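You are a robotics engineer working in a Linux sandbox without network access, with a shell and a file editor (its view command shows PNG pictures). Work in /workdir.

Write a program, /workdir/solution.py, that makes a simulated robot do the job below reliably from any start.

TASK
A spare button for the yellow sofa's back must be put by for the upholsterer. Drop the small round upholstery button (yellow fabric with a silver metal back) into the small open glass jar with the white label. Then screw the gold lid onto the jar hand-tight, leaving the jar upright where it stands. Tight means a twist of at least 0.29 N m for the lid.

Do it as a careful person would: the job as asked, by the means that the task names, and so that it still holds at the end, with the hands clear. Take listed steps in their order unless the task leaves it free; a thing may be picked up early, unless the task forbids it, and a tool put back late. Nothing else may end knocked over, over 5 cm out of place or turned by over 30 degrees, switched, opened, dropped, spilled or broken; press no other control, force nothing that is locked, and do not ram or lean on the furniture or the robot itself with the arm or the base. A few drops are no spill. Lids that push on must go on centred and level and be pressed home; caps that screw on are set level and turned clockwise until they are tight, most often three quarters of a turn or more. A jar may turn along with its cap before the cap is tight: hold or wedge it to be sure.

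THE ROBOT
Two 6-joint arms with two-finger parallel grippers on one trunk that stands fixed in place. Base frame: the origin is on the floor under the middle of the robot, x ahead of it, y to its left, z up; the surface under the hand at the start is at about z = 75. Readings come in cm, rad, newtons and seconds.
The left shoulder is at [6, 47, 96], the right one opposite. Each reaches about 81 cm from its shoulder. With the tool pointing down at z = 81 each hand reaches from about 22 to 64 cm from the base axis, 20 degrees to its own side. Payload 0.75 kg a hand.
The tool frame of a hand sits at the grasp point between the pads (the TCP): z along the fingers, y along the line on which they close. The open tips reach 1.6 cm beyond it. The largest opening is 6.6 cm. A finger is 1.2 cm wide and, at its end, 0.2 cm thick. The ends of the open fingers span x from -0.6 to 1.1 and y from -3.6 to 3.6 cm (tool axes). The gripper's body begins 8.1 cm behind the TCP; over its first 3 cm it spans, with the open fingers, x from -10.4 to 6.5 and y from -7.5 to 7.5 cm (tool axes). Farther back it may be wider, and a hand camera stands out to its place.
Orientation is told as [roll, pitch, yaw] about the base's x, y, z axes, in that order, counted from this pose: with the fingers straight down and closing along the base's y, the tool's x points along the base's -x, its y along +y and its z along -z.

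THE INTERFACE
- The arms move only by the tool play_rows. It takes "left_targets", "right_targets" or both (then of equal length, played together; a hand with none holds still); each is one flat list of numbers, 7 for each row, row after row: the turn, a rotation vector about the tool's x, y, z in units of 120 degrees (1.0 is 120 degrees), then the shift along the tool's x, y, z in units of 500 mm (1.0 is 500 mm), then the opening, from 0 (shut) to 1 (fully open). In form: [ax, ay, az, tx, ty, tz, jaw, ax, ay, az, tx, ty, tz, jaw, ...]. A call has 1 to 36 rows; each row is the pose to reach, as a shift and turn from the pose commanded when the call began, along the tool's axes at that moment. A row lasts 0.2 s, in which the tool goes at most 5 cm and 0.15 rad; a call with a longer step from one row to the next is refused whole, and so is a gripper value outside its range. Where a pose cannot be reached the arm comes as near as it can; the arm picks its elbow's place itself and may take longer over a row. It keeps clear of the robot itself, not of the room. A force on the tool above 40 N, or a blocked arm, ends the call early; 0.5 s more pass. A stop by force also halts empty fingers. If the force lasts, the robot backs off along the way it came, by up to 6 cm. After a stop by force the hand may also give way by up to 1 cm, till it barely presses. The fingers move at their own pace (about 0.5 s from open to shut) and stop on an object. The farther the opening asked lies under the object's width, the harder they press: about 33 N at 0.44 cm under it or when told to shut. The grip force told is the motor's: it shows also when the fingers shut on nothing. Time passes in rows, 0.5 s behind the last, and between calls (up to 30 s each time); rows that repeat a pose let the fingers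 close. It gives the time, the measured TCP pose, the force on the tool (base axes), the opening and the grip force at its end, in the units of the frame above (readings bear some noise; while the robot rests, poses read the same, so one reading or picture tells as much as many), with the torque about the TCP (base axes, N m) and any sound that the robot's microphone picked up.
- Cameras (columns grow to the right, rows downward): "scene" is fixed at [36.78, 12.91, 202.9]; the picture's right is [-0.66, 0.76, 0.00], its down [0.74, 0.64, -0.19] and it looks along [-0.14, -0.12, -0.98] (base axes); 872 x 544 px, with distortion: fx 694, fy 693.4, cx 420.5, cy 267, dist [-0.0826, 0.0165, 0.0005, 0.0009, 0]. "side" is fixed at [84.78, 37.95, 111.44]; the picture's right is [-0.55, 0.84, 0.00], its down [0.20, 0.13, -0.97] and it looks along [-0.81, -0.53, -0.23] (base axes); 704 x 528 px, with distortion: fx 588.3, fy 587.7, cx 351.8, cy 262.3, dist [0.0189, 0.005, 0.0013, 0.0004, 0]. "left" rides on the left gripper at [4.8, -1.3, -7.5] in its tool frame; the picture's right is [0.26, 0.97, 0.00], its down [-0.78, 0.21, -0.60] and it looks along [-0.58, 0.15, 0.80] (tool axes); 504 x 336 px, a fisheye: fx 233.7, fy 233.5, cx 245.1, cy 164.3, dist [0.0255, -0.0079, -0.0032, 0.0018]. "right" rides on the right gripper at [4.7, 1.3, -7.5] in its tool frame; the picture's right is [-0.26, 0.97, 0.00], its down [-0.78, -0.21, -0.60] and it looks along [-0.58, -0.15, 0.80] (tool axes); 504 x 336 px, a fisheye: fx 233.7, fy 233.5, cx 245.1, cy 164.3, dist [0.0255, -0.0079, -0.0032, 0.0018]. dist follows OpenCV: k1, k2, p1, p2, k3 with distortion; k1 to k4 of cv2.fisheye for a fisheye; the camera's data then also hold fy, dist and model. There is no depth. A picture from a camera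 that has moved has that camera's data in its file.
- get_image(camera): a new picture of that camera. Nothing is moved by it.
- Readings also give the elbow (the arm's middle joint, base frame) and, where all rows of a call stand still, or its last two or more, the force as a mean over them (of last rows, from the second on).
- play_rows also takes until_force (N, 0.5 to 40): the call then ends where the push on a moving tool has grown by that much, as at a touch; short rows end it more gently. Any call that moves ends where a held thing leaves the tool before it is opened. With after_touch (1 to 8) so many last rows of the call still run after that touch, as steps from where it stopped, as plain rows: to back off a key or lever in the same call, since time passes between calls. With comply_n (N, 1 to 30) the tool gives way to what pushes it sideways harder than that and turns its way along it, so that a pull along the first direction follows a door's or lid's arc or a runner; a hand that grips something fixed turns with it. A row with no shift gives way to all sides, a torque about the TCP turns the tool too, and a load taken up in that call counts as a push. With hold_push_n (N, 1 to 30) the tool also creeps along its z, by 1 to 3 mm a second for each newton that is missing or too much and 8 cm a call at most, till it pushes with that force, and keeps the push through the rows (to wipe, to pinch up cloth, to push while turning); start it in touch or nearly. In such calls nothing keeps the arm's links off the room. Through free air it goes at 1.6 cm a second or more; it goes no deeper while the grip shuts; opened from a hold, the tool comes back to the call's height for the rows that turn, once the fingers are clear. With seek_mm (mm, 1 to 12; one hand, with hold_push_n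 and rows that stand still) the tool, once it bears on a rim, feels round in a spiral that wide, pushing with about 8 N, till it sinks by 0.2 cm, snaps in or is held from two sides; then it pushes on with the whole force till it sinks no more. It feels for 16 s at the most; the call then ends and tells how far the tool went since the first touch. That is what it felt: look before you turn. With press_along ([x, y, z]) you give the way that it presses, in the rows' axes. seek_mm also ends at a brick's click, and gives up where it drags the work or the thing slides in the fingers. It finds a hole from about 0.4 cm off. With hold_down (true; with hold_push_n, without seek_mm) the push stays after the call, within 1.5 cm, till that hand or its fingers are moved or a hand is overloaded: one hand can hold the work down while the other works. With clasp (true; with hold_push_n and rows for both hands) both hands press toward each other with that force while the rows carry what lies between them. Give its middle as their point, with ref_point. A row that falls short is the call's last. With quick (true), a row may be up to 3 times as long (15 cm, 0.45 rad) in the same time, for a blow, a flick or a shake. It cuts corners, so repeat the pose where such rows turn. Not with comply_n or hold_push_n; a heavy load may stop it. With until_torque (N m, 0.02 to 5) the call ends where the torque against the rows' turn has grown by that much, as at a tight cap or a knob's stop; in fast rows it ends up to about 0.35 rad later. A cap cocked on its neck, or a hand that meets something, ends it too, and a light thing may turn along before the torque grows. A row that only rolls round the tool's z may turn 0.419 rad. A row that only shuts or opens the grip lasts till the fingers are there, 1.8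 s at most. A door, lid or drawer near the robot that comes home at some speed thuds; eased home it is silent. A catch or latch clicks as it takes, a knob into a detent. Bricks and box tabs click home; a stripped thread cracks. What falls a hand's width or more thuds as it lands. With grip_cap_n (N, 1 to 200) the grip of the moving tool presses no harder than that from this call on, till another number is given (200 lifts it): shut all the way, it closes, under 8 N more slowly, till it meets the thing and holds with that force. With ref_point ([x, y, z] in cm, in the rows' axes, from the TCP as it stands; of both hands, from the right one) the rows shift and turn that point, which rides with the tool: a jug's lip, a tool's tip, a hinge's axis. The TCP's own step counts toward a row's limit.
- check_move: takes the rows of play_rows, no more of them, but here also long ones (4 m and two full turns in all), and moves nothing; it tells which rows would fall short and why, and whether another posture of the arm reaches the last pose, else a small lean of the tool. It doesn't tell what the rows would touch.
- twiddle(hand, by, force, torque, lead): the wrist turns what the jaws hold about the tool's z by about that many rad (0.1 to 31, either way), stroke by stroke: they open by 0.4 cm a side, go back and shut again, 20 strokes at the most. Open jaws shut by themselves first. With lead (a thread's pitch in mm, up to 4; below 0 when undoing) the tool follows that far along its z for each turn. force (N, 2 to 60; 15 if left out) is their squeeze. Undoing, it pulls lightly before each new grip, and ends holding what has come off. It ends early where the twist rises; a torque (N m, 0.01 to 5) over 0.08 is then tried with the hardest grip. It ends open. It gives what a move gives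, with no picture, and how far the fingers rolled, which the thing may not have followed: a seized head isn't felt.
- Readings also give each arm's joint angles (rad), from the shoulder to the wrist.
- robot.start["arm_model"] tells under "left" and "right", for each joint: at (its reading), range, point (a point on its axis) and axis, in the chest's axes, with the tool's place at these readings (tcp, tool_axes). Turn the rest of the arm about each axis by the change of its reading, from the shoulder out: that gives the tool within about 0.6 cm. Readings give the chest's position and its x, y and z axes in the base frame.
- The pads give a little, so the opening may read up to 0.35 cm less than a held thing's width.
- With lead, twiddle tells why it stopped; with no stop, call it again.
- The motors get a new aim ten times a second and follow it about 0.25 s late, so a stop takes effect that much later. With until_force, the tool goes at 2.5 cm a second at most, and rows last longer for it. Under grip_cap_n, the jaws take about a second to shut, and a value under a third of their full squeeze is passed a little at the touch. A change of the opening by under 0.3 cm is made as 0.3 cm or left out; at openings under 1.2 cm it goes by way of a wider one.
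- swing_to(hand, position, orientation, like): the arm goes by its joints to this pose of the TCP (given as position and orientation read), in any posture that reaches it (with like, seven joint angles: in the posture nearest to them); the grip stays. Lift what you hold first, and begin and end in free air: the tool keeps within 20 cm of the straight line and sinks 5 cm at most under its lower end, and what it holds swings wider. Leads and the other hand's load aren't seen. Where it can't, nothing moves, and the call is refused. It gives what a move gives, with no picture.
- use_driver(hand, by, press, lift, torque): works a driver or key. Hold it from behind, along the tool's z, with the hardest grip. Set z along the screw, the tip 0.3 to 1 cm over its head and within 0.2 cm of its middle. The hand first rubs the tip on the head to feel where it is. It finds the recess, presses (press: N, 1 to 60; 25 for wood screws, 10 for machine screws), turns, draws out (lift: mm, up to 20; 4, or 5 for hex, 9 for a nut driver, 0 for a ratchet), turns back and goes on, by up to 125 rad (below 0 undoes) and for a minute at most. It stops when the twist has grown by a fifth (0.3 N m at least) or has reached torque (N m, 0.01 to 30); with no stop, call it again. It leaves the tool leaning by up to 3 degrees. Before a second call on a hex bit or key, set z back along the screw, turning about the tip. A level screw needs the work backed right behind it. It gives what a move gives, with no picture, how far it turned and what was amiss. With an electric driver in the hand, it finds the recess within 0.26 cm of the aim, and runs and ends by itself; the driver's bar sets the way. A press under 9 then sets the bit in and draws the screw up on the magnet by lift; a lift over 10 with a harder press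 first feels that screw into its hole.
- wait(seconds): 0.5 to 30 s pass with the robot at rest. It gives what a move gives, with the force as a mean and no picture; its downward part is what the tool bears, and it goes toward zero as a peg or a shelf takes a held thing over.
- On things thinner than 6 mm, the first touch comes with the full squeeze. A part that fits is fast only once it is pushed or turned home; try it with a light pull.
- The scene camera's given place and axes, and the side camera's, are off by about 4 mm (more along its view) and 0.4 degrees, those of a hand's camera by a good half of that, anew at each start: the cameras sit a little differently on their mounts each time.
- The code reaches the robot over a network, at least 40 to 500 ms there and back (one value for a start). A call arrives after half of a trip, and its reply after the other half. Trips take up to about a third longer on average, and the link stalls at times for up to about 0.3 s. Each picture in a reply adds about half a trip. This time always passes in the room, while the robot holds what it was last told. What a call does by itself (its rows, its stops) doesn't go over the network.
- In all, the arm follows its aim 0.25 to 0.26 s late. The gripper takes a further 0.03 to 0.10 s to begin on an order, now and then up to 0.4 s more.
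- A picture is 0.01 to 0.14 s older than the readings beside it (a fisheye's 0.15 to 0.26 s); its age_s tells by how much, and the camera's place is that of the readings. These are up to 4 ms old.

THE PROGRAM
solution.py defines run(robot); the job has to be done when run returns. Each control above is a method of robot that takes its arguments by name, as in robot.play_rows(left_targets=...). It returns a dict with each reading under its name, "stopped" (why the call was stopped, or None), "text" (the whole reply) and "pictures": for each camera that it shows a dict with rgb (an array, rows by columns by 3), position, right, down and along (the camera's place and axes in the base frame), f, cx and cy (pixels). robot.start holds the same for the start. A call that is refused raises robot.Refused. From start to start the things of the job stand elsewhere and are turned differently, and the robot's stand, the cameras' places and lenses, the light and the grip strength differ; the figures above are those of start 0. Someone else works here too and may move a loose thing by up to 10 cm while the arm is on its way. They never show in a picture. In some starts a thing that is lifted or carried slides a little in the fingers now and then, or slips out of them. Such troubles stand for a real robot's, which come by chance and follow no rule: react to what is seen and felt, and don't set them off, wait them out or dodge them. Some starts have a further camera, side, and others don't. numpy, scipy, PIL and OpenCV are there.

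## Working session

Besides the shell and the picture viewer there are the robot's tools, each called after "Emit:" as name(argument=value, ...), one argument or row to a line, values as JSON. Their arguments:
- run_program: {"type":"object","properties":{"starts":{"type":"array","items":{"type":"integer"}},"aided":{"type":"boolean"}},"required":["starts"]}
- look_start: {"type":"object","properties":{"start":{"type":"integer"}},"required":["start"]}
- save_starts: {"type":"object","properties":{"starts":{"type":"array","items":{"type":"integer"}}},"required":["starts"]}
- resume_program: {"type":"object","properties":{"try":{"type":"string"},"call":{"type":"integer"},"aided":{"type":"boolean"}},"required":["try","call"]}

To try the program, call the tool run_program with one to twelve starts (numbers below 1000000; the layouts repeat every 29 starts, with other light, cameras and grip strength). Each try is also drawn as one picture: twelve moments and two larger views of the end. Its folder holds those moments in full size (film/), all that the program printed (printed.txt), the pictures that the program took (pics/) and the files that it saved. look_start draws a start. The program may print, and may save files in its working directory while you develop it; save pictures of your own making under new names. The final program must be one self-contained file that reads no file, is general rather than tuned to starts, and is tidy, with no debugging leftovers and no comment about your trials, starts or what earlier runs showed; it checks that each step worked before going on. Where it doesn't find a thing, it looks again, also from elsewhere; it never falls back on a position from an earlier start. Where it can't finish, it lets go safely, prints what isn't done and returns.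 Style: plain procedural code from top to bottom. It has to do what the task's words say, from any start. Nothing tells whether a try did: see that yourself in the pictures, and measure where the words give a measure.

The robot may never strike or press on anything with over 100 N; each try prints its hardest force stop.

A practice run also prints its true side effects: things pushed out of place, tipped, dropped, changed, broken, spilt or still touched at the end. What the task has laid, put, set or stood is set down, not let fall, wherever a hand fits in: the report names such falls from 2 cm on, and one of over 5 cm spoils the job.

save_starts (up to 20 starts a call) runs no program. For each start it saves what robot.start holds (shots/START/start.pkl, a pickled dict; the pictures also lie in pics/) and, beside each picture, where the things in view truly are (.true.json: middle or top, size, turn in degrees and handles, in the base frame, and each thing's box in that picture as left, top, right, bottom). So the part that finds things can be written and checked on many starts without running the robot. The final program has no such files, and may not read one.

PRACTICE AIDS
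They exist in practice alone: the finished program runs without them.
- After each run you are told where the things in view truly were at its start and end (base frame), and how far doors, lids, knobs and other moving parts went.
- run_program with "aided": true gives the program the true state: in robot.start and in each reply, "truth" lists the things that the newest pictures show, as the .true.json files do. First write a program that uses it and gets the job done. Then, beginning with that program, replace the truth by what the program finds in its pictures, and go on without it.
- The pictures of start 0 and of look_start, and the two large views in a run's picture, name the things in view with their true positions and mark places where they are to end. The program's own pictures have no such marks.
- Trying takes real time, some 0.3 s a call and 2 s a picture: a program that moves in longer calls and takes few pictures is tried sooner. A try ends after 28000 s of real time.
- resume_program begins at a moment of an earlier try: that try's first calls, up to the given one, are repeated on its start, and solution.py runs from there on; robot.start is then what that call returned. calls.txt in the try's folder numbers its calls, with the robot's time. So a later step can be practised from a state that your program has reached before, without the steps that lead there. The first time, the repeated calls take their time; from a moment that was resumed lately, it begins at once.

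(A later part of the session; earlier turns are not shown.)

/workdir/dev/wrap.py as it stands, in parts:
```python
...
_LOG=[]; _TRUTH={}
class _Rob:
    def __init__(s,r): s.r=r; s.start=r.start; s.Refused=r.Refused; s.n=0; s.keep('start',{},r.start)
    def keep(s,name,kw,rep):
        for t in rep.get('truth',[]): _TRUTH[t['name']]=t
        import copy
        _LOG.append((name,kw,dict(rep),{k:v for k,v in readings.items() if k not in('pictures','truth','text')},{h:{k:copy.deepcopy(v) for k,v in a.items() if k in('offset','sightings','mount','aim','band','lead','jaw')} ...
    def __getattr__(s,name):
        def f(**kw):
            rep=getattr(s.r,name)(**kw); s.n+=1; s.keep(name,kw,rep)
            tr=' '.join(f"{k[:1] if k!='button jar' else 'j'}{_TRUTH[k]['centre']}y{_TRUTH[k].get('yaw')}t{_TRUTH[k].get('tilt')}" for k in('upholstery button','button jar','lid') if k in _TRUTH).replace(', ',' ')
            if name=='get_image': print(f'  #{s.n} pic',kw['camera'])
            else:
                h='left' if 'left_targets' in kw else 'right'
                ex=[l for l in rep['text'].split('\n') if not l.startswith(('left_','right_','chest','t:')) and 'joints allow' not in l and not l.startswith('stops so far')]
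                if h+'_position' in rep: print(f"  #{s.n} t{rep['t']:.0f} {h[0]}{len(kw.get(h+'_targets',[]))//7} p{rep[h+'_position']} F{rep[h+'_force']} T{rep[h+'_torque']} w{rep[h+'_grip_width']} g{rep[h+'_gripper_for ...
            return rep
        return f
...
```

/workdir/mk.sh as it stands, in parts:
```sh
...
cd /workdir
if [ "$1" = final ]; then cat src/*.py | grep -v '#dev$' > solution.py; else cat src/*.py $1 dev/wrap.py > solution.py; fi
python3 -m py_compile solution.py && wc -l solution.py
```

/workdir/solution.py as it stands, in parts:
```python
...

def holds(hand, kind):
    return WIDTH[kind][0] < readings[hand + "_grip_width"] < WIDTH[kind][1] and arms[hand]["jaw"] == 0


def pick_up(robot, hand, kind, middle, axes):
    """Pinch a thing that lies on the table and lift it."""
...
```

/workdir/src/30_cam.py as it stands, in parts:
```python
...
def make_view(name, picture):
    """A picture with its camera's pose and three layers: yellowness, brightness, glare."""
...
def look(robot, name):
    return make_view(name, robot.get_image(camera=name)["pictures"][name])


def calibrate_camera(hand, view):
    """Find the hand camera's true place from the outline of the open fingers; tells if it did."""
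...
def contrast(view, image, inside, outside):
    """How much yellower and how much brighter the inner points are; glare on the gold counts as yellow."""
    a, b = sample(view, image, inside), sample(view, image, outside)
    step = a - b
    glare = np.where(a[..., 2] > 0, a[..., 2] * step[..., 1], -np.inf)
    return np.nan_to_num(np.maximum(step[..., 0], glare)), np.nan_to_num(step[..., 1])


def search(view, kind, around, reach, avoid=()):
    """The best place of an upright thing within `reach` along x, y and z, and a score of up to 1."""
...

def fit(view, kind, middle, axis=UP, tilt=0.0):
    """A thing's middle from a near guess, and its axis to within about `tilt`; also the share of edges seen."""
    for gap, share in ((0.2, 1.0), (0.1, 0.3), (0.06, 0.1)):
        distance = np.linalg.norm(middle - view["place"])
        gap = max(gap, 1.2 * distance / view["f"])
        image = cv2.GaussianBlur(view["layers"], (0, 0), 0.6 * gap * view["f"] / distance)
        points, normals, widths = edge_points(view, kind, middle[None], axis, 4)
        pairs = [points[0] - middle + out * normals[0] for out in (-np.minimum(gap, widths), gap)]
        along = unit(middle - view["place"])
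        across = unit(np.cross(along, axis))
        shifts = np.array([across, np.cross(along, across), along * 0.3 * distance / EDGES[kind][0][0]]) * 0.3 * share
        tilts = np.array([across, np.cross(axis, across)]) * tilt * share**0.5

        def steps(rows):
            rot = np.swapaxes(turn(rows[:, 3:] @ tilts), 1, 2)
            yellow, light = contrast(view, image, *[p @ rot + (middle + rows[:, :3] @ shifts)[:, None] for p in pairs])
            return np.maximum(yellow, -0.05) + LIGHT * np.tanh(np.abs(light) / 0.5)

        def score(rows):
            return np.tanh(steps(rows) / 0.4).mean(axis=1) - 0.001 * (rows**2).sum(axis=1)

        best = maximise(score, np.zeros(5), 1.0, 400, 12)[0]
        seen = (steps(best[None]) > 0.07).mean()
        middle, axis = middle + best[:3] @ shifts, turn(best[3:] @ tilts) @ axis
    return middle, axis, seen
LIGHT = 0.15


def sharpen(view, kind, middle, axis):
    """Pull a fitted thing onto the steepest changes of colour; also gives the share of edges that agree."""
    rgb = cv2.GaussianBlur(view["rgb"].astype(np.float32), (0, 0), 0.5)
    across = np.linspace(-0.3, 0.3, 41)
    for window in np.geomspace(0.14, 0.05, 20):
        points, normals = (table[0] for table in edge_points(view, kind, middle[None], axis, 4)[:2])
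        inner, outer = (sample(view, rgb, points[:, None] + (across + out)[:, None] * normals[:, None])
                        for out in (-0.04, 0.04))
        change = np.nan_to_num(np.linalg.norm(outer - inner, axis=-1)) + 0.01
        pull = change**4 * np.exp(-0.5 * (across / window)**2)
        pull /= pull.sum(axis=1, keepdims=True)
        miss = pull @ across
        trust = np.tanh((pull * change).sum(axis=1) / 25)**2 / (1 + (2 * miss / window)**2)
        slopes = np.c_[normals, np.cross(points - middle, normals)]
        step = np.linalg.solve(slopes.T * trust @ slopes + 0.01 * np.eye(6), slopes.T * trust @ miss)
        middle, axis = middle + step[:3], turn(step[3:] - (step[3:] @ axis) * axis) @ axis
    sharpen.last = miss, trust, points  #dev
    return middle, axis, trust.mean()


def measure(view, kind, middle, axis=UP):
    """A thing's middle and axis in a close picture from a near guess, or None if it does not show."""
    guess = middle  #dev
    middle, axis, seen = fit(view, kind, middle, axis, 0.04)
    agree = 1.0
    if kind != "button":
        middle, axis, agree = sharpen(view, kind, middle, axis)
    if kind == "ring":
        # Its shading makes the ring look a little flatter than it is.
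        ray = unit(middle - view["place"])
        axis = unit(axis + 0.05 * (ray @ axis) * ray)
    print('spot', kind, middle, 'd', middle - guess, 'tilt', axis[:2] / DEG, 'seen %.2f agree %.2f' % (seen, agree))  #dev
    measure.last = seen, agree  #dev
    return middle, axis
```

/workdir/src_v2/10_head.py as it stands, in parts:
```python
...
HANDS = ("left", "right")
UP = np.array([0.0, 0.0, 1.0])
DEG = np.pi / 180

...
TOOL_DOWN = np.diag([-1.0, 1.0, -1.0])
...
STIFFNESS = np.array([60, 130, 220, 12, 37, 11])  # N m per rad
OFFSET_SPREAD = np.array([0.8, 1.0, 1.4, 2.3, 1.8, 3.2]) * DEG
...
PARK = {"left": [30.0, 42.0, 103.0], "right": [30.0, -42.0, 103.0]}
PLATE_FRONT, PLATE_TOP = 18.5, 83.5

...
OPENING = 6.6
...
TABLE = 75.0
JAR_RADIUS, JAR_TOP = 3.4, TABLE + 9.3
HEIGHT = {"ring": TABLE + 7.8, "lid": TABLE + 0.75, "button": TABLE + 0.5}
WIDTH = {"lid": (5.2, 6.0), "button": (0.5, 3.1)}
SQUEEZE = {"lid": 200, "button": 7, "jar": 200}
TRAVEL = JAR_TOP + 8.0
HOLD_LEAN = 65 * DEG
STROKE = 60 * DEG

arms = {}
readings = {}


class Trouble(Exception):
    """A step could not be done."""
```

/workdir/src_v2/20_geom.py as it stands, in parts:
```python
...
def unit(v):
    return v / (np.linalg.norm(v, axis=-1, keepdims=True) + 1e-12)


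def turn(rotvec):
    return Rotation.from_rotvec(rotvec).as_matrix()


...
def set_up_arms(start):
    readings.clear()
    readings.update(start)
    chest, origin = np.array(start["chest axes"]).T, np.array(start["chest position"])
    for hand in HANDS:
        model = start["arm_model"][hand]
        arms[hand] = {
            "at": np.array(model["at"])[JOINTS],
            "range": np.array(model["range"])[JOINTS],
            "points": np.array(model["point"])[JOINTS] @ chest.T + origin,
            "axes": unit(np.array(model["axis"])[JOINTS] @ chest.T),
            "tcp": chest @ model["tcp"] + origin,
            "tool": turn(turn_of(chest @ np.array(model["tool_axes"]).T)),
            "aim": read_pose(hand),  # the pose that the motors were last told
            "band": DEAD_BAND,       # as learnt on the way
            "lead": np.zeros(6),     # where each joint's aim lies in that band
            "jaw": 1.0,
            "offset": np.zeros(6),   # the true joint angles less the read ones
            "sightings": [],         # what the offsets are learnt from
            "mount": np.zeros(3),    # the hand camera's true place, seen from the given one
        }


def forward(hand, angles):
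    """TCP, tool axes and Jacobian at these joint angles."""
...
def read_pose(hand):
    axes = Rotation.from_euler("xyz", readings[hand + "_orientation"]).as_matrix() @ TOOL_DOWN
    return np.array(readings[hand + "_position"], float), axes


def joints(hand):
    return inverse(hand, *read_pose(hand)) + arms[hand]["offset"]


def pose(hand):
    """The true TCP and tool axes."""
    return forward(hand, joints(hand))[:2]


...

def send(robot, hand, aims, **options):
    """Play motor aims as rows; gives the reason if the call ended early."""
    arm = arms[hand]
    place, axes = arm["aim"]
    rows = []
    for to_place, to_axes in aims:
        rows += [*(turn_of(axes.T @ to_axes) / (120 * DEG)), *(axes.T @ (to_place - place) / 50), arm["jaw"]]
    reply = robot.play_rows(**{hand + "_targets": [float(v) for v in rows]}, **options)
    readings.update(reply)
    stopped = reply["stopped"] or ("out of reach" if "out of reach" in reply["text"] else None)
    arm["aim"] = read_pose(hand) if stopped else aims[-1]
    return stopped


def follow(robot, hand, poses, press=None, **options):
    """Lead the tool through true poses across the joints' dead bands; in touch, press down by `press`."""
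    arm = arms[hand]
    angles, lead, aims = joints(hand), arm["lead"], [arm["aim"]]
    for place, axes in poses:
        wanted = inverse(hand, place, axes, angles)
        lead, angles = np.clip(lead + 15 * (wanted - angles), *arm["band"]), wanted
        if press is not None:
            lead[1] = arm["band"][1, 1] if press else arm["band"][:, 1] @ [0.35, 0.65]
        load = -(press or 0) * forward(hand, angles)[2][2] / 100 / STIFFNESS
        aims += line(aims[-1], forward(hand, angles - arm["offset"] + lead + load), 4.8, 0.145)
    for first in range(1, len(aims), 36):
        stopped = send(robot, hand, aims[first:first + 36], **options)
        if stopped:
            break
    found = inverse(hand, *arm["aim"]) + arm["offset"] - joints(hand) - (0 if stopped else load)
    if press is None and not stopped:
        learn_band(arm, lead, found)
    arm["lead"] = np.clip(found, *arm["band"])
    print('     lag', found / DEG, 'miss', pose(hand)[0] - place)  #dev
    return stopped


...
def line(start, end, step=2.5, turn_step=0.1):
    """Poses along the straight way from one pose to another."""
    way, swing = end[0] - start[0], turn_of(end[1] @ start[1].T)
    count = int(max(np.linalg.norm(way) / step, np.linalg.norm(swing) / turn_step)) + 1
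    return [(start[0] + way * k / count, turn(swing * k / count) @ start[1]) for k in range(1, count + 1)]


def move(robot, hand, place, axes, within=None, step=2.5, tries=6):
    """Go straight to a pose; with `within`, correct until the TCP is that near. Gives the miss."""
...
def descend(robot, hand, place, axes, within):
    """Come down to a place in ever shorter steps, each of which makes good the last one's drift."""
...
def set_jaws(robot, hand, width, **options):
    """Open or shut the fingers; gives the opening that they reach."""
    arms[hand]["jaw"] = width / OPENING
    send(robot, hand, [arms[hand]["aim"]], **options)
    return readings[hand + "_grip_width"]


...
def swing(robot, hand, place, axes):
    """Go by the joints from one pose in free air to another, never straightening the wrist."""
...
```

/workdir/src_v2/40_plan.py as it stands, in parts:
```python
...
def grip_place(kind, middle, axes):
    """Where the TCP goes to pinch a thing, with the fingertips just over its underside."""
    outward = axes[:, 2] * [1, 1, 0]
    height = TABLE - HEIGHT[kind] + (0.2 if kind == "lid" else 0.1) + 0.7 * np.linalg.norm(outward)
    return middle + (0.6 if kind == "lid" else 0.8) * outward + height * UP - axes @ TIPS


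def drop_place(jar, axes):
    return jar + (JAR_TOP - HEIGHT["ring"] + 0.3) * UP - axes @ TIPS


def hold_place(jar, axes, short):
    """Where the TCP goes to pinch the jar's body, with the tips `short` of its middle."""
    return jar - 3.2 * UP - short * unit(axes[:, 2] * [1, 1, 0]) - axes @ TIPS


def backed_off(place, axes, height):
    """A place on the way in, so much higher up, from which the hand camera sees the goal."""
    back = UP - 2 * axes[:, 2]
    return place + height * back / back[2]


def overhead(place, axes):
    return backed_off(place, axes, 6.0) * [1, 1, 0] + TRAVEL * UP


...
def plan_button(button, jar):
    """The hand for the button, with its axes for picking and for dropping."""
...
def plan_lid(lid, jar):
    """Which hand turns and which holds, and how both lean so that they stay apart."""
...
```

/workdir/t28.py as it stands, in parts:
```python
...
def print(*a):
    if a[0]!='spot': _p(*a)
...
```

View /workdir/v/a.png

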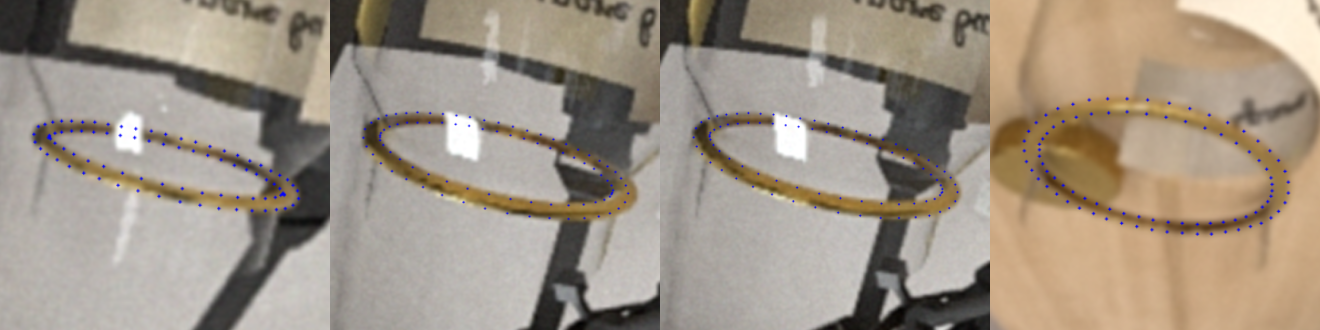

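```bash
cd /workdir && python3 - <<'E'
s=open('src/30_cam.py').read()
s=s.replace("LIGHT * np.tanh","0.15 * np.tanh").replace("\nLIGHT = 0.15\n","\n")
s=s.replace('''    sharpen.last = miss, trust, points  #dev
    return middle, axis, trust.mean()
''','''    yellow = contrast(view, view["layers"], points[None] - 0.1 * normals, points[None] + 0.1 * normals)[0]
    return middle, axis, np.mean(trust + np.tanh(yellow / 0.4)) / 2
''').replace("also gives the share of edges that agree","also gives how well they agree")
s=s[:s.index('def measure')]+'''def measure(view, kind, middle, least=0.55):
    """A thing's middle and axis in a close picture, from a near guess."""
    guess = middle  #dev
    middle, axis, seen = fit(view, kind, middle)
    ray = middle - view["place"]
    agree = 0  #dev
    if kind != "button":
        middle, axis, agree = max((sharpen(view, kind, middle + 0.04 * k * ray, axis) for k in range(-2, 3)),
                                  key=lambda found: found[2])
    if kind == "ring":
        # Its shading makes the ring look a little flatter than it is.
        axis = unit(axis + 0.05 * (unit(ray) @ axis) * unit(ray))
    print('spot', kind, middle, 'd', middle - guess, 'tilt', axis[:2] / DEG, 'seen %.2f agree %.2f' % (seen, agree))  #dev
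    if seen < least or axis[2] < np.cos(25 * DEG):
        raise Trouble(f"the {kind} does not show where it should")
    return middle, axis


'''
s=s.replace('''def fit(view, kind, middle, axis=UP, tilt=0.0):
    """A thing's middle from a near guess, and its axis to within about `tilt`; also the share of edges seen."""
''','''def fit(view, kind, middle):
    """A thing's middle and axis by its colour, from a near guess; also the share of its edges that show."""
    axis = UP
''').replace("* tilt * share**0.5","* 0.04 * share**0.5")
open('src/30_cam.py','w').write(s)

s=open('src/20_geom.py').read()
s=s.replace('''            "jaw": 1.0,
''','''            "jaw": 1.0,
            "load": None,            # what it carries, and the pose at which it was taken
''')
s=s.replace('''def send(robot, hand, aims, **options):''','''def holds(hand, kind):
    return WIDTH[kind][0] < readings[hand + "_grip_width"] < WIDTH[kind][1] and arms[hand]["jaw"] == 0


def send(robot, hand, aims, **options):''')
s=s.replace('''    arm["aim"] = read_pose(hand) if stopped else aims[-1]
''','''    arm["aim"] = read_pose(hand) if stopped else aims[-1]
    for carrier in HANDS:
        load = arms[carrier]["load"]
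        if load and not holds(carrier, load[0]):
            arms[carrier]["load"] = None
            raise Trouble(f"the {load[0]} is not in the fingers")
''')
s=s.replace('''def follow(robot, hand, poses, press=None, **options):
    """Lead the tool through true poses across the joints' dead bands; in touch, press down by `press`."""''','''def follow(robot, hand, poses, push=None):
    """Lead the tool through true poses across the joints' dead bands; in touch, exert the force `push`."""''')
s=s.replace('''        if press is not None:
            lead[1] = arm["band"][1, 1] if press else arm["band"][:, 1] @ [0.35, 0.65]
        load = -(press or 0) * forward(hand, angles)[2][2] / 100 / STIFFNESS
        aims += line(aims[-1], forward(hand, angles - arm["offset"] + lead + load), 4.8, 0.145)''','''        strain = 0.0 if push is None else push @ forward(hand, angles)[2][:3] / 100 / STIFFNESS
        if push is not None and push[2] < 0:
            lead[1] = arm["band"][1, 1]
        aims += line(aims[-1], forward(hand, angles - arm["offset"] + lead + strain), 4.8, 0.145)''')
s=s.replace("aims[first:first + 36], **options)","aims[first:first + 36])").replace("(0 if stopped else load)","(0 if stopped else strain)").replace("if press is None and not stopped","if push is None and not stopped")
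open('src/20_geom.py','w').write(s)

s=open('src/10_head.py').read()
s=s.replace('''WIDTH = {"lid": (5.2, 6.0), "button": (0.5, 3.1)}''','''WIDTH = {"lid": (5.2, 6.0), "button": (0.5, 3.1), "jar": (6.15, 6.7)}
LEAST_SCORE = {"lid": 0.7, "button": 0.65, "ring": 0.5}''')
s=s.replace('''STROKE = 60 * DEG
''','''STROKE, STROKE_STEPS = 60 * DEG, 8
PRESS = -8.0 * UP
''')
open('src/10_head.py','w').write(s)
E
cat > src/50_task.py <<'E'
# ------------------------------------------------------- looking and moving

def withdraw(robot, hand):
    """Back out the way in and rise over everything."""
    place, axes = pose(hand)
    if place[2] < TRAVEL - 2:
        back = backed_off(place, axes, min(6.0, TRAVEL - place[2])), axes
        follow(robot, hand, line((place, axes), back, 1.5) + line(back, (back[0] * FLAT + TRAVEL * UP, axes)))


def park(robot, hand):
    withdraw(robot, hand)
    swing(robot, hand, np.array(PARK[hand]), TOOL_DOWN)


def relax(robot, hand):
    """Take the strain out of the joints, so that the hand neither creeps nor springs away."""
    low, high = arms[hand]["band"]
    arms[hand]["lead"] = low + (high - low) * [0.5, 0.65, 0.5, 0.5, 0.5, 0.5]
    follow(robot, hand, [pose(hand)], push=np.zeros(3))


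def locate(robot, kind):
    """Where a thing lies on the table: by the scene camera, else by the hands' cameras from above."""
    for camera, lookout in [("scene", None)] + LOOKOUTS:
        if lookout:
            swing(robot, camera, np.array(lookout), TOOL_DOWN)
        place, score = search(look(robot, camera), kind, np.array([39.0, 0.0, HEIGHT[kind]]), (20, 38, 0))
        print('locate', kind, camera, place, score)  #dev
        if lookout:
            park(robot, camera)
        if score > LEAST_SCORE[kind]:
            return place
    raise Trouble(f"the {kind} is nowhere to be seen")


def sighted(hand, offset):
    """Each sighting under these joint offsets: x, y, height over where it should be, and tilt."""
    rows = []
    for kind, angles, middle, axis in arms[hand]["sightings"]:
        tcp, tool, _ = forward(hand, angles + offset)
        rows.append([*(tcp + tool @ middle - HEIGHT[kind] * UP), *(tool @ axis)[:2]])
    return np.array(rows)


def learn_offsets(hand, kind, middle, axis):
    """Fit the joints' offsets so that all things seen stand upright, at their height and in one place.

    Gives the newly seen middle as it lies under these offsets.
    """
    arm = arms[hand]
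    tcp, tool = pose(hand)
    arm["sightings"].append((kind, joints(hand) - arm["offset"], (middle - tcp) @ tool, axis @ tool))
    stayed = np.linalg.norm(np.diff(sighted(hand, arm["offset"])[:, :2], axis=0), axis=1) < 2.0

    def misfit(offset):
        rows = sighted(hand, offset)
        wander = np.diff(rows[:, :2], axis=0)[stayed]
        return np.r_[wander.ravel() / 0.15, rows[:, 2] / 0.2, rows[:, 3:].ravel() / DEG, offset / OFFSET_SPREAD]

    arm["offset"] = least_squares(misfit, arm["offset"], loss="soft_l1", x_scale=DEG, xtol=1e-3).x
    print('offset', hand, arm["offset"] / DEG, 'res', sighted(hand, arm["offset"])[-1, 2:] / [1, DEG, DEG])  #dev
    return sighted(hand, arm["offset"])[-1, :3] + HEIGHT[kind] * UP


def see(robot, hand, kind, guess):
    """Where the hand's camera finds a thing that stands on the table."""
    view = look(robot, hand)
    middle = search(view, kind, guess, (3.5, 3.5, 1.5))[0]
    if kind == "lid":
        middle, axis = measure(view, "lid from above", fit(view, kind, middle)[0], 0.5)
    else:
        middle, axis = measure(view, kind, middle)
    if np.linalg.norm(middle - guess) > 4:
        raise Trouble(f"the {kind} is not where it was seen")
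    return middle if kind == "button" or arms[hand]["load"] else learn_offsets(hand, kind, middle, axis)


def home_in(robot, hand, kind, middle, axes, stops):
    """Come nearer stop by stop, looking at each until the thing stays where it was seen."""
    for offset, steady in stops:
        for _ in range(4):
            move(robot, hand, middle + offset, axes, within=0.6, tries=2)
            before, middle = middle, see(robot, hand, kind, middle)
            if np.linalg.norm(middle - before) < steady:
                break
        else:
            raise Trouble(f"the {kind} does not stay in one place")
    return middle


def survey_jar(robot, hand, jar, axes):
    """Look into the jar's mouth along the fingers; gives the middle of its ring."""
    offset = -8.0 * axes[:, 2]
    swing(robot, hand, (jar + offset) * FLAT + TRAVEL * UP, axes)
    return home_in(robot, hand, "ring", jar, axes, [(offset, 1.0)])


def pick_up(robot, hand, kind, middle, axes):
    """Pinch a thing that lies on the table and lift it."""
    offset = grip_place(kind, np.zeros(3), axes)
    withdraw(robot, hand)
    swing(robot, hand, overhead(middle + offset, axes), axes)
    stops = [(backed_off(offset, axes, height), steady) for height, steady in ((6.0, 1.5), (3.0, 0.25))]
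    middle = home_in(robot, hand, kind, middle, axes, stops)
    descend(robot, hand, middle + offset + 1.7 * UP, axes, 0.2)
    descend(robot, hand, middle + offset, axes, 0.2)
    found = measure(look(robot, hand), "lid from above" if kind == "lid" else kind, middle, 0.4)[0]
    if np.linalg.norm(found - middle) > 0.7:
        raise Trouble(f"the {kind} is not between the fingers")
    set_jaws(robot, hand, 0.0, grip_cap_n=SQUEEZE[kind])
    arms[hand]["load"] = kind, *pose(hand)
    move(robot, hand, pose(hand)[0] + 2.0 * UP, pose(hand)[1], step=1.0)
    withdraw(robot, hand)


# -------------------------------------------------------------- the button

def button_lies_in(robot, jar):
    """Whether the scene camera shows the button on the jar's floor."""
    score = search(look(robot, "scene"), "button", jar * FLAT + (TABLE + 1.0) * UP, (2.0, 2.0, 0))[1]
    print('in jar', score)  #dev
    return score > 0.5


def drop_button(robot):
    jar = locate(robot, "ring")
    button = locate(robot, "button")
    if np.linalg.norm((button - jar)[:2]) < JAR_RADIUS - 0.7:
        return
    hand, pick, drop = plan_button(button, jar)
    ring = survey_jar(robot, hand, jar, drop)
    pick_up(robot, hand, "button", button, pick)
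    offset = drop_place(np.zeros(3), drop)
    ring = survey_jar(robot, hand, ring, drop)
    ring = home_in(robot, hand, "ring", ring, drop, [(offset + 1.5 * UP, 0.4)])
    descend(robot, hand, ring + offset, drop, 0.2)
    arms[hand]["load"] = None
    set_jaws(robot, hand, readings[hand + "_grip_width"] + 0.8)
    move(robot, hand, ring + offset + 3 * UP, drop)
    set_jaws(robot, hand, OPENING)
    park(robot, hand)
    if not button_lies_in(robot, jar):
        raise Trouble("the button does not show in the jar")


# --------------------------------------------------------- holding the jar

def stand_by_jar(robot, hand, jar, axes):
    """Bring the open fingers before the jar's body; gives the middle of its ring."""
    jar = survey_jar(robot, hand, jar, turn(20 * DEG * axes[:, 1]) @ axes)
    stops = [(hold_place(np.zeros(3), axes, short), steady) for short, steady in ((6.0, 1.0), (3.2, 0.3))]
    return home_in(robot, hand, "ring", jar, axes, stops)


def pinch_jar(robot, hand, jar, axes):
    """The jar is a little wider than the jaws open: pinch it as near its middle as the tips get."""
    for _ in range(4):
        jar = see(robot, hand, "ring", jar)
        move(robot, hand, hold_place(jar, axes, 2.4), axes, within=0.15, step=0.5, tries=3)
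        move(robot, hand, hold_place(jar, axes, 1.5), axes, step=0.3)
        move(robot, hand, hold_place(jar, axes, 0.5), axes, step=0.2)
        jar = see(robot, hand, "ring", jar)
        miss = (pose(hand)[0] - hold_place(jar, pose(hand)[1], 0.8)) * FLAT
        print('pinch miss', miss @ axes)  #dev
        if np.linalg.norm(miss) < 0.45:
            set_jaws(robot, hand, 0.0, grip_cap_n=SQUEEZE["jar"])
            relax(robot, hand)
            if holds(hand, "jar"):
                return jar
            set_jaws(robot, hand, OPENING)
    raise Trouble("the jar could not be held")


def deepen_pinch(robot, hand, axes):
    """The jar creeps toward the fingertips: while the other hand steadies it, push the fingers on again."""
    place, outward = pose(hand)[0], unit(axes[:, 2] * FLAT)
    short = np.sqrt(JAR_RADIUS**2 - (readings[hand + "_grip_width"] / 2 + 0.06)**2)
    held = holds(hand, "jar")
    set_jaws(robot, hand, OPENING)
    if not held:
        pinch_jar(robot, hand, place - hold_place(np.zeros(3), axes, short), axes)
        return
    goal = place + max(0.2, short - 0.5) * outward, axes
    follow(robot, hand, line(pose(hand), goal, 0.1) + [goal] * 3, push=2.5 * outward)
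    set_jaws(robot, hand, 0.0)
    relax(robot, hand)


def release_jar(robot, hand):
    set_jaws(robot, hand, OPENING)
    place, axes = pose(hand)
    move(robot, hand, place - 4.0 * unit(axes[:, 2] * FLAT), axes, step=0.4)


# ----------------------------------------------------------------- the lid

def seat_lid(robot, turner, holder, ring, level, axes):
    """Centre the lid over the jar's neck by the holder's camera and set it on.

    `ring` is the ring as the holder sees it; `level` is where the turner's TCP would
    be with the lid's middle on that of the ring. Gives the turner's axes.
    """
    swing(robot, turner, level * FLAT + TRAVEL * UP, axes)
    away = unit(pose(holder)[1][:, 2] * FLAT)
    for nudge in (0.0, 0.0, 0.15, -0.15, 0.3, -0.3):
        estimates = []
        for height in (4.8, 4.0, 3.4):
            descend(robot, turner, level + height * UP, axes, 0.15)
            view, place = look(robot, holder), pose(turner)[0]
            ring = measure(view, "ring", ring)[0]
            lid = search(view, "lid from below", ring + place - level, (1.5, 1.5, 1.0))[0]
            lid, axis = measure(view, "lid from below", lid)
            print('hover', height, lid - ring, _rel())  #dev
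            estimates.append(place - (lid - ring))
            level = np.mean(estimates[-2:], axis=0)
            if axis[2] < np.cos(2.5 * DEG) and height > 3.5:
                axes = turn(np.cross(axis, UP)) @ axes
                estimates.clear()
        descend(robot, turner, level + nudge * away + 2.7 * UP, axes, 0.1)
        move(robot, turner, level + nudge * away + 1.7 * UP, axes, step=0.15)
        follow(robot, turner, [pose(turner)] * 3, push=-3.0 * UP)
        print('!seat', pose(turner)[0] - level, _rel())  #dev
        if pose(turner)[0][2] - level[2] < 1.8:
            arms[turner]["load"] = None
            return axes
    raise Trouble("the lid does not go onto the jar's neck")


def see_lid_on_jar(robot, hand, guess):
    """The lid's middle by the hand's camera; a finding far from the guess must show twice."""
    for _ in range(3):
        before, guess = guess, measure(look(robot, hand), "lid from above", guess, 0.4)[0]
        if np.linalg.norm(guess - before) < 0.7:
            return guess
    raise Trouble("the lid does not show on the jar")


def release_lid(robot, hand):
    relax(robot, hand)
    set_jaws(robot, hand, OPENING)
    move(robot, hand, pose(hand)[0] + 2.2 * UP, pose(hand)[1], step=1.0)


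def regrip_lid(robot, hand, lid, axes):
    """Let go of the lid, swing back and take it anew; gives its middle."""
    offset = grip_place("lid", np.zeros(3), axes)
    for _ in range(3):
        release_lid(robot, hand)
        move(robot, hand, lid + backed_off(offset, axes, 2.5), axes)
        lid = see_lid_on_jar(robot, hand, lid)
        descend(robot, hand, lid + offset + 1.6 * UP, axes, 0.25)
        descend(robot, hand, lid + offset, axes, 0.2)
        set_jaws(robot, hand, 0.0)
        if holds(hand, "lid") and np.linalg.norm(pose(hand)[0] - lid - offset) < 0.6:
            return lid
    raise Trouble("the lid could not be gripped again")


def is_tight(twists):
    """Whether the lid has stopped dead, or has gone on resisting while the fingers slipped round it."""
    return twists[-1] > 0.62 or sum(twist > 0.33 for twist in twists[-8:]) >= 5


def screw_lid(robot, turner, holder, axes, first, hold):
    """Turn the lid clockwise, stroke by stroke, until it is tight; gives its middle."""
    lid = see_lid_on_jar(robot, turner, pose(turner)[0] - grip_place("lid", np.zeros(3), first))
    free_strokes, twists = [], []
    for stroke in range(9):
        if stroke:
            lid, axes = regrip_lid(robot, turner, lid, first), first
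        follow(robot, turner, [pose(turner)] * 2, push=PRESS)
        deepen_pinch(robot, holder, hold)
        (place, tool), width = pose(turner), readings[holder + "_grip_width"]
        # The arm's own friction shows in the torque: the first, free strokes tell how much.
        drag = np.median(free_strokes[:3], axis=0) if free_strokes else np.full(STROKE_STEPS, 0.25)
        torques = []
        for step in range(STROKE_STEPS):
            turns = turn(np.outer(step + np.array([0.5, 1.0, 1.0]), -UP * STROKE / STROKE_STEPS))
            stopped = follow(robot, turner, [(lid + rot @ (place - lid), rot @ axes) for rot in turns], push=PRESS)
            torques.append(readings[turner + "_torque"][2])
            twists.append(torques[-1] - drag[step])
            print('X', stroke, step, _turned(), _jar(), torques[-1], round(twists[-1], 2), readings[holder + "_grip_width"])  #dev
            if stopped or is_tight(twists) or readings[holder + "_grip_width"] < width - 0.15:
                break
        else:
            free_strokes.append(torques)
        lid = pose(turner)[0] + pose(turner)[1] @ tool.T @ (lid - place)
        print('stroke', width, readings[holder + "_grip_width"], _turned())  #dev
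        if is_tight(twists):
            print('!tight', stroke, _turned(), np.array(twists[-6:]))  #dev
            if len(twists) * STROKE / STROKE_STEPS < np.pi:
                raise Trouble("the lid jams before it is down")
            return lid
    raise Trouble("the lid does not come tight")


def close_jar(robot):
    jar, lid = locate(robot, "ring"), locate(robot, "lid")
    turner, holder, pick, first, hold = plan_lid(lid, jar)
    ring = stand_by_jar(robot, holder, jar, hold)
    jar = survey_jar(robot, turner, jar, turn(-STROKE * UP) @ first)
    survey_jar(robot, turner, jar, first)
    survey = len(arms[turner]["sightings"]) - 1
    pick_up(robot, turner, "lid", lid, pick)
    jar = sighted(turner, arms[turner]["offset"])[survey, :3] + HEIGHT["ring"] * UP
    held = pinch_jar(robot, holder, ring, hold)
    axes = seat_lid(robot, turner, holder, held, grip_place("lid", jar + held - ring, first), first)
    progress["lid is on"] = True
    lid = screw_lid(robot, turner, holder, axes, first, hold)
    relax(robot, turner)
    follow(robot, turner, [pose(turner)] * 2, push=PRESS)
    release_jar(robot, holder)
    release_lid(robot, turner)
    move(robot, turner, backed_off(grip_place("lid", lid, first), first, 3.0), first)
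    view = look(robot, turner)
    lid, axis = measure(view, "lid from above", search(view, "lid from above", lid, (2.0, 2.0, 0.5))[0], 0.4)
    print('!end', lid, axis[:2] / DEG)  #dev
    if axis[2] < np.cos(8 * DEG) or abs(lid[2] - HEIGHT["ring"] - 1.2) > 0.8:
        raise Trouble("the closed jar does not stand as it should")


# ----------------------------------------------------------------- the job

def clear_hands(robot):
    """Put back what is carried, let go of what stands on the table and park both arms."""
    for hand in HANDS:
        if holds(hand, "jar"):
            release_jar(robot, hand)
    for hand in sorted(HANDS, key=lambda hand: arms[hand]["load"] is not None):
        if arms[hand]["load"]:
            _, place, axes = arms[hand]["load"]
            move(robot, hand, pose(hand)[0] * FLAT + TRAVEL * UP, pose(hand)[1], step=1.0)
            swing(robot, hand, place * FLAT + TRAVEL * UP, axes)
            descend(robot, hand, place, axes, 0.5)
            arms[hand]["load"] = None
        set_jaws(robot, hand, OPENING)
        park(robot, hand)


def run(robot):
    set_up_arms(robot.start)
    progress.clear()
    for hand in HANDS:
        calibrate_camera(hand, make_view(hand, robot.start["pictures"][hand]))
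    steps = [(drop_button, "the button is not in the jar"), (close_jar, "the lid is not screwed on tight")]
    for _ in range(8):
        try:
            clear_hands(robot)
            if not steps or progress:
                break
            steps[0][0](robot)
            steps.pop(0)
        except Trouble as trouble:
            print("!Trouble:", trouble)
    for _, lack in steps:
        print("Not done:", lack)
E
python3 - <<'E'
s=open('src/10_head.py').read()
s=s.replace('''DEG = np.pi''','''FLAT = np.array([1.0, 1.0, 0.0])
DEG = np.pi''').replace('''PLATE_FRONT''','''LOOKOUTS = [("left", [27.0, 12.0, 98.0]), ("right", [27.0, -12.0, 98.0])]
PLATE_FRONT''',1).replace("readings = {}\n","readings = {}\nprogress = {}\n")
open('src/10_head.py','w').write(s)
s=open('src/40_plan.py').read().replace("[1, 1, 0]","FLAT"); open('src/40_plan.py','w').write(s)
s=open('dev/wrap.py').read()
s=s.replace("class _Rob:",'''def _rel():
    return np.array(_TRUTH['lid']['centre'])-[*_TRUTH['button jar']['centre'][:2],82.8] if _TRUTH and not _T0.update(a=_TRUTH['lid']['yaw']-_TRUTH['button jar']['yaw']) else ''
_T0={}
def _turned(): return (_T0.setdefault('a',_TRUTH['lid']['yaw']-_TRUTH['button jar']['yaw'])-_TRUTH['lid']['yaw']+_TRUTH['button jar']['yaw'])%360 if _TRUTH else 0
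def _jar(): return _TRUTH['button jar']['yaw'] if _TRUTH else 0
class _Rob:''')
open('dev/wrap.py','w').write(s)
E
./mk.sh; df -h /workdir | tail -1; du -sh runs
```

```text
964 solution.py
/dev/vda        252G  3.7G   78G   5% /
1.2G	runs
```

Emit:
run_program(
  starts=[1,6],
  aided=true,
)

```text
start 1: the program ran to its end; ended at 364 s after 251 calls; force stops 0; side effects: none; picture: runs/020_start1/film.png
truly, at the start (base frame, cm): upholstery button middle [47.8, 15.1, 75.8], turned -160.0 degrees; button jar middle [28.3, 3.9, 79.6], turned 43.0 degrees; lid middle [35.0, -12.0, 75.7], turned -90.0 degrees; fabric swatch middle [59.6, 12.9, 75.1], its own corners [[53.4, 19.7, 75.2], [52.8, 6.8, 75.1], [65.7, 6.1, 75.1], [66.3, 19.0, 75.1]], 100% lying open; fabric swatch middle [59.6, 28.9, 75.1], its own corners [[52.9, 35.3, 75.1], [53.3, 22.4, 75.1], [66.2, 22.6, 75.1], [65.8, 35.5, 75.1]], 100% lying open; spare sofa leg middle [60.0, -6.0, 87.9], turned -86.0 degrees; spare corner block middle [60.0, -6.0, 76.9], turned -86.0 degrees; fabric swatch middle [59.6, 44.9, 75.1], its own corners [[53.6, 52.0, 75.1], [52.6, 39.0, 75.1], [65.5, 37.9, 75.1], [66.5, 50.8, 75.2]], 100% lying open
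truly, at the end (base frame, cm): upholstery button middle [27.4, 3.6, 76.2], turned 130.0 degrees; button jar middle [27.3, 3.2, 79.6], turned 31.0 degrees; fabric swatch middle [59.6, 44.9, 75.1], its own corners [[53.6, 52.0, 75.1], [52.6, 39.0, 75.1], [65.5, 37.9, 75.1], [66.5, 50.8, 75.2]], 100% lying open; fabric swatch middle [59.6, 28.9, 75.1], its own corners [[52.9, 35.3, 75.1], [53.3, 22.4, 75.1], [66.2, 22.6, 75.1], [65.8, 35.5, 75.1]], 100% lying open; lid middle [27.3, 3.2, 83.9], turned 52.0 degrees; armrest cover middle [63.0, -33.4, 76.5], its own corners [[50.6, -17.7, 76.5], [50.7, -47.1, 76.5], [73.4, -48.1, 76.9], [73.4, -18.9, 76.6]], 100% lying open; pressing board middle [62.8, -33.0, 75.7], turned -90.0 degrees
truly, parts that move: dial turns from 0 (shut) to 355 (open) degrees: 0 at the start, 0 to 0 on the way, 0 at the end; sticky lint roll turns from 0 (shut) to 360 (open) degrees: -0 at the start, -0 to -0 on the way, -0 at the end; sewing drawer slides from 0 (shut) to 320 (open) mm: 0 at the start, 0 to 0 on the way, 0 at the end
!Trouble: the button does not show where it should
!seat [-0.06 -0.04  1.54] [ 0.  -0.1  1.4]
!tight 5 271.0 [0.36 0.36 0.51 0.5  0.12 0.36]
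!end [27.88  2.39 84.06] [2.14 2.2 ]

start 6: the program ran to its end; ended at 380 s after 240 calls; force stops 0; side effects: none; picture: runs/020_start6/film.png
truly, at the start (base frame, cm): upholstery button middle [35.9, 10.7, 75.8], turned -115.0 degrees; button jar middle [25.7, 0.5, 79.6], turned -22.0 degrees; fabric swatch middle [47.2, 23.0, 75.1], its own corners [[37.9, 23.4, 75.2], [46.7, 13.9, 75.1], [56.3, 22.5, 75.1], [47.5, 32.1, 75.1]], 100% lying open; spare sofa leg middle [60.8, 9.9, 87.9], turned -41.0 degrees; fabric swatch middle [35.8, 34.3, 75.1], its own corners [[26.6, 34.1, 75.1], [36.0, 25.2, 75.1], [45.0, 34.5, 75.1], [35.6, 43.4, 75.1]], 100% lying open; lid middle [47.4, -12.0, 75.7], turned -45.0 degrees; spare corner block middle [60.8, 9.9, 76.9], turned -41.0 degrees; sewing drawer middle [29.9, 22.5, 63.7], slid to 0.0 (shut 0.0, open 32.0); scrubbing brush middle [45.0, 45.5, 79.2], turned -49.0 degrees; fabric swatch middle [24.5, 45.6, 75.1], its own corners [[15.3, 46.4, 75.1], [23.7, 36.5, 75.1], [33.7, 44.8, 75.1], [25.2, 54.7, 75.2]], 100% lying open
truly, at the end (base frame, cm): upholstery button middle [25.0, -0.1, 76.2], turned -162.0 degrees; button jar middle [24.8, -0.4, 79.6], turned -36.0 degrees; scrubbing brush middle [45.0, 45.5, 79.2], turned -49.0 degrees; fabric swatch middle [24.5, 45.6, 75.1], its own corners [[15.3, 46.4, 75.1], [23.7, 36.5, 75.1], [33.7, 44.8, 75.1], [25.2, 54.7, 75.2]], 100% lying open; fabric swatch middle [35.8, 34.3, 75.1], its own corners [[26.6, 34.1, 75.1], [36.0, 25.2, 75.1], [45.0, 34.5, 75.1], [35.6, 43.4, 75.1]], 100% lying open; sticky lint roll middle [29.2, 57.4, 77.6], turned to -0.0 degrees (shut 0.0, open 360.0); lint roller middle [25.4, 61.2, 77.6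], turned -45.0 degrees; fabric swatch middle [13.2, 56.9, 75.1], its own corners [[4.0, 56.6, 75.1], [13.5, 47.8, 75.1], [22.4, 57.3, 75.1], [12.8, 66.0, 75.1]], 100% lying open; fabric swatch middle [47.2, 23.0, 75.1], its own corners [[37.9, 23.4, 75.2], [46.7, 13.9, 75.1], [56.3, 22.5, 75.1], [47.5, 32.1, 75.1]], 100% lying open; sponge middle [53.0, 57.3, 76.6]; dial middle [61.5, 44.5, 79.8], turned to 0.0 degrees (shut 0.0, open 355.0); kitchen timer middle [61.5, 44.5, 76.7], turned -45.0 degrees; fabric catalogue cover middle [34.4, 74.0, 77.6], turned to -0.0 degrees (shut 0.0, open 178.0); fabric catalogue middle [34.2, 73.8, 76.4], turned -48.0 degrees; sewing drawer middle [29.9, 22.5, 63.7], slid to 0.0 (shut 0.0, open 32.0)
truly, parts that move: sewing drawer slides from 0 (shut) to 320 (open) mm: 0 at the start, 0 to 0 on the way, 0 at the end; sticky lint roll turns from 0 (shut) to 360 (open) degrees: -0 at the start, -0 to -0 on the way, -0 at the end; dial turns from 0 (shut) to 355 (open) degrees: 0 at the start, 0 to 0 on the way, 0 at the end; fabric catalogue cover turns from 0 (shut) to 178 (open) degrees: -0 at the start, -0 to -0 on the way, -0 at the end; spray bottle trigger turns from 0 (shut) to 20 (open) degrees: -0 at the start, -0 to -0 on the way, -0 at the end
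!seat [-0.08 -0.05  1.48] [ 0.  -0.1  1.4]
!tight 5 270.0 [0.09 0.26 0.34 0.42 0.42 0.72]
!end [23.48  0.07 83.97] [0.33 0.23]
```

```bash
cd /workdir && cat > sm.py <<'E'
import sys,re,glob,numpy as np
for pat in sys.argv[1:]:
  for d in sorted(glob.glob(f'/workdir/runs/{pat}*'),key=lambda d:(d.split('_')[0],int(d.split('start')[1]))):
    L=open(d+'/out.txt').read().split('\n'); X=np.array([l.split()[1:] for l in L if l.startswith('X ')],float)
    o=d.split('/')[-1]+' '
    if len(X):
        fr=X[:30]; o+='free tw %.2f/%.2f '%(fr[:,5].min(),fr[:,5].max())+'w '+' '.join('%d>%d'%tuple(round(100*float(x)-600) for x in l.split()[1:3]) for l in L if l.startswith('stroke'))
        o+=' | '+' '.join('%d:%d'%(r[2]-200 if r[2] else r[0],100*r[5]) for r in X[31:])+' jar%d'%((X[0,3]-X[-1,3]+180)%360-180)
    sc={}
    for l in L:
        m=re.match(r'spot (.*?) \[.*seen (\S+) agree (\S+)',l)
        if m: sc.setdefault(m[1].split()[-1][:2],[]).append(float(m[2]))
        m=re.match(r'locate (\w+) .* (\S+)$',l)
        if m: sc.setdefault(m[1][:1].upper(),[]).append(float(m[2]))
        if l.startswith('in jar'): sc.setdefault('J',[]).append(float(l.split()[-1]))
    print(o,'|',' '.join('%s%d'%(k,100*min(v)) for k,v in sc.items()),'pinch',sum(l.startswith('pinch') for l in L))
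E
python3 sm.py 020; grep -E '^(hover|spot lid from above)' runs/020_start1/out.txt
```

```text
020_start1 free tw -0.14/0.08 w 55>55 55>55 55>55 58>58 58>42 55>50 | 40:1 47:10 53:17 58:36 62:36 65:51 70:50 70:12 71:36 jar5 | R79 B93 ri76 bu12 J78 L100 ab76 be100 pinch 1
020_start6 free tw -0.25/0.18 w 53>51 53>51 53>51 53>53 53>36 53>43 | 41:-5 47:9 53:26 60:34 63:42 69:42 70:72 jar13 | R80 B91 ri79 bu100 J72 L100 ab75 be100 pinch 1
spot lid from above [ 35.87 -12.69  75.64] d [-0.01 -0.01 -0.01] tilt [-0.93  2.48] seen 0.92 agree 0.44
spot lid from above [ 35.76 -12.62  75.72] d [-0.07 -0.02  0.06] tilt [0.11 0.73] seen 0.89 agree 0.47
spot lid from above [ 35.86 -12.53  75.76] d [0.09 0.04 0.04] tilt [0.14 0.8 ] seen 0.97 agree 0.46
hover 4.8 [ 0.24 -0.11  5.13] [ 0.2 -0.3  5. ]
hover 4.0 [-0.1  -0.24  4.03] [-0.1 -0.2  3.9]
hover 3.4 [-0.06 -0.06  3.54] [ 0.  -0.1  3.4]
spot lid from above [28.63  3.14 84.3 ] d [ 0.07 -0.09  0.31] tilt [ 1.14 -0.01] seen 0.76 agree 0.40
spot lid from above [28.53  3.18 84.14] d [-0.02  0.09 -0.09] tilt [0.77 0.76] seen 0.87 agree 0.40
spot lid from above [28.44  2.78 84.34] d [-0.03 -0.4   0.28] tilt [2.94 1.45] seen 0.86 agree 0.43
spot lid from above [28.39  2.61 84.31] d [ 0.2  -0.31  0.04] tilt [3.29 1.28] seen 0.91 agree 0.46
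spot lid from above [28.3   2.74 84.11] d [ 0.18 -0.09 -0.11] tilt [2.49 0.64] seen 0.91 agree 0.47
spot lid from above [27.99  2.54 84.06] d [-0.01 -0.15  0.18] tilt [2.11 1.03] seen 0.88 agree 0.45
spot lid from above [27.88  2.39 84.06] d [ 0.02 -0.29  0.27] tilt [2.14 2.2 ] seen 0.92 agree 0.48
```

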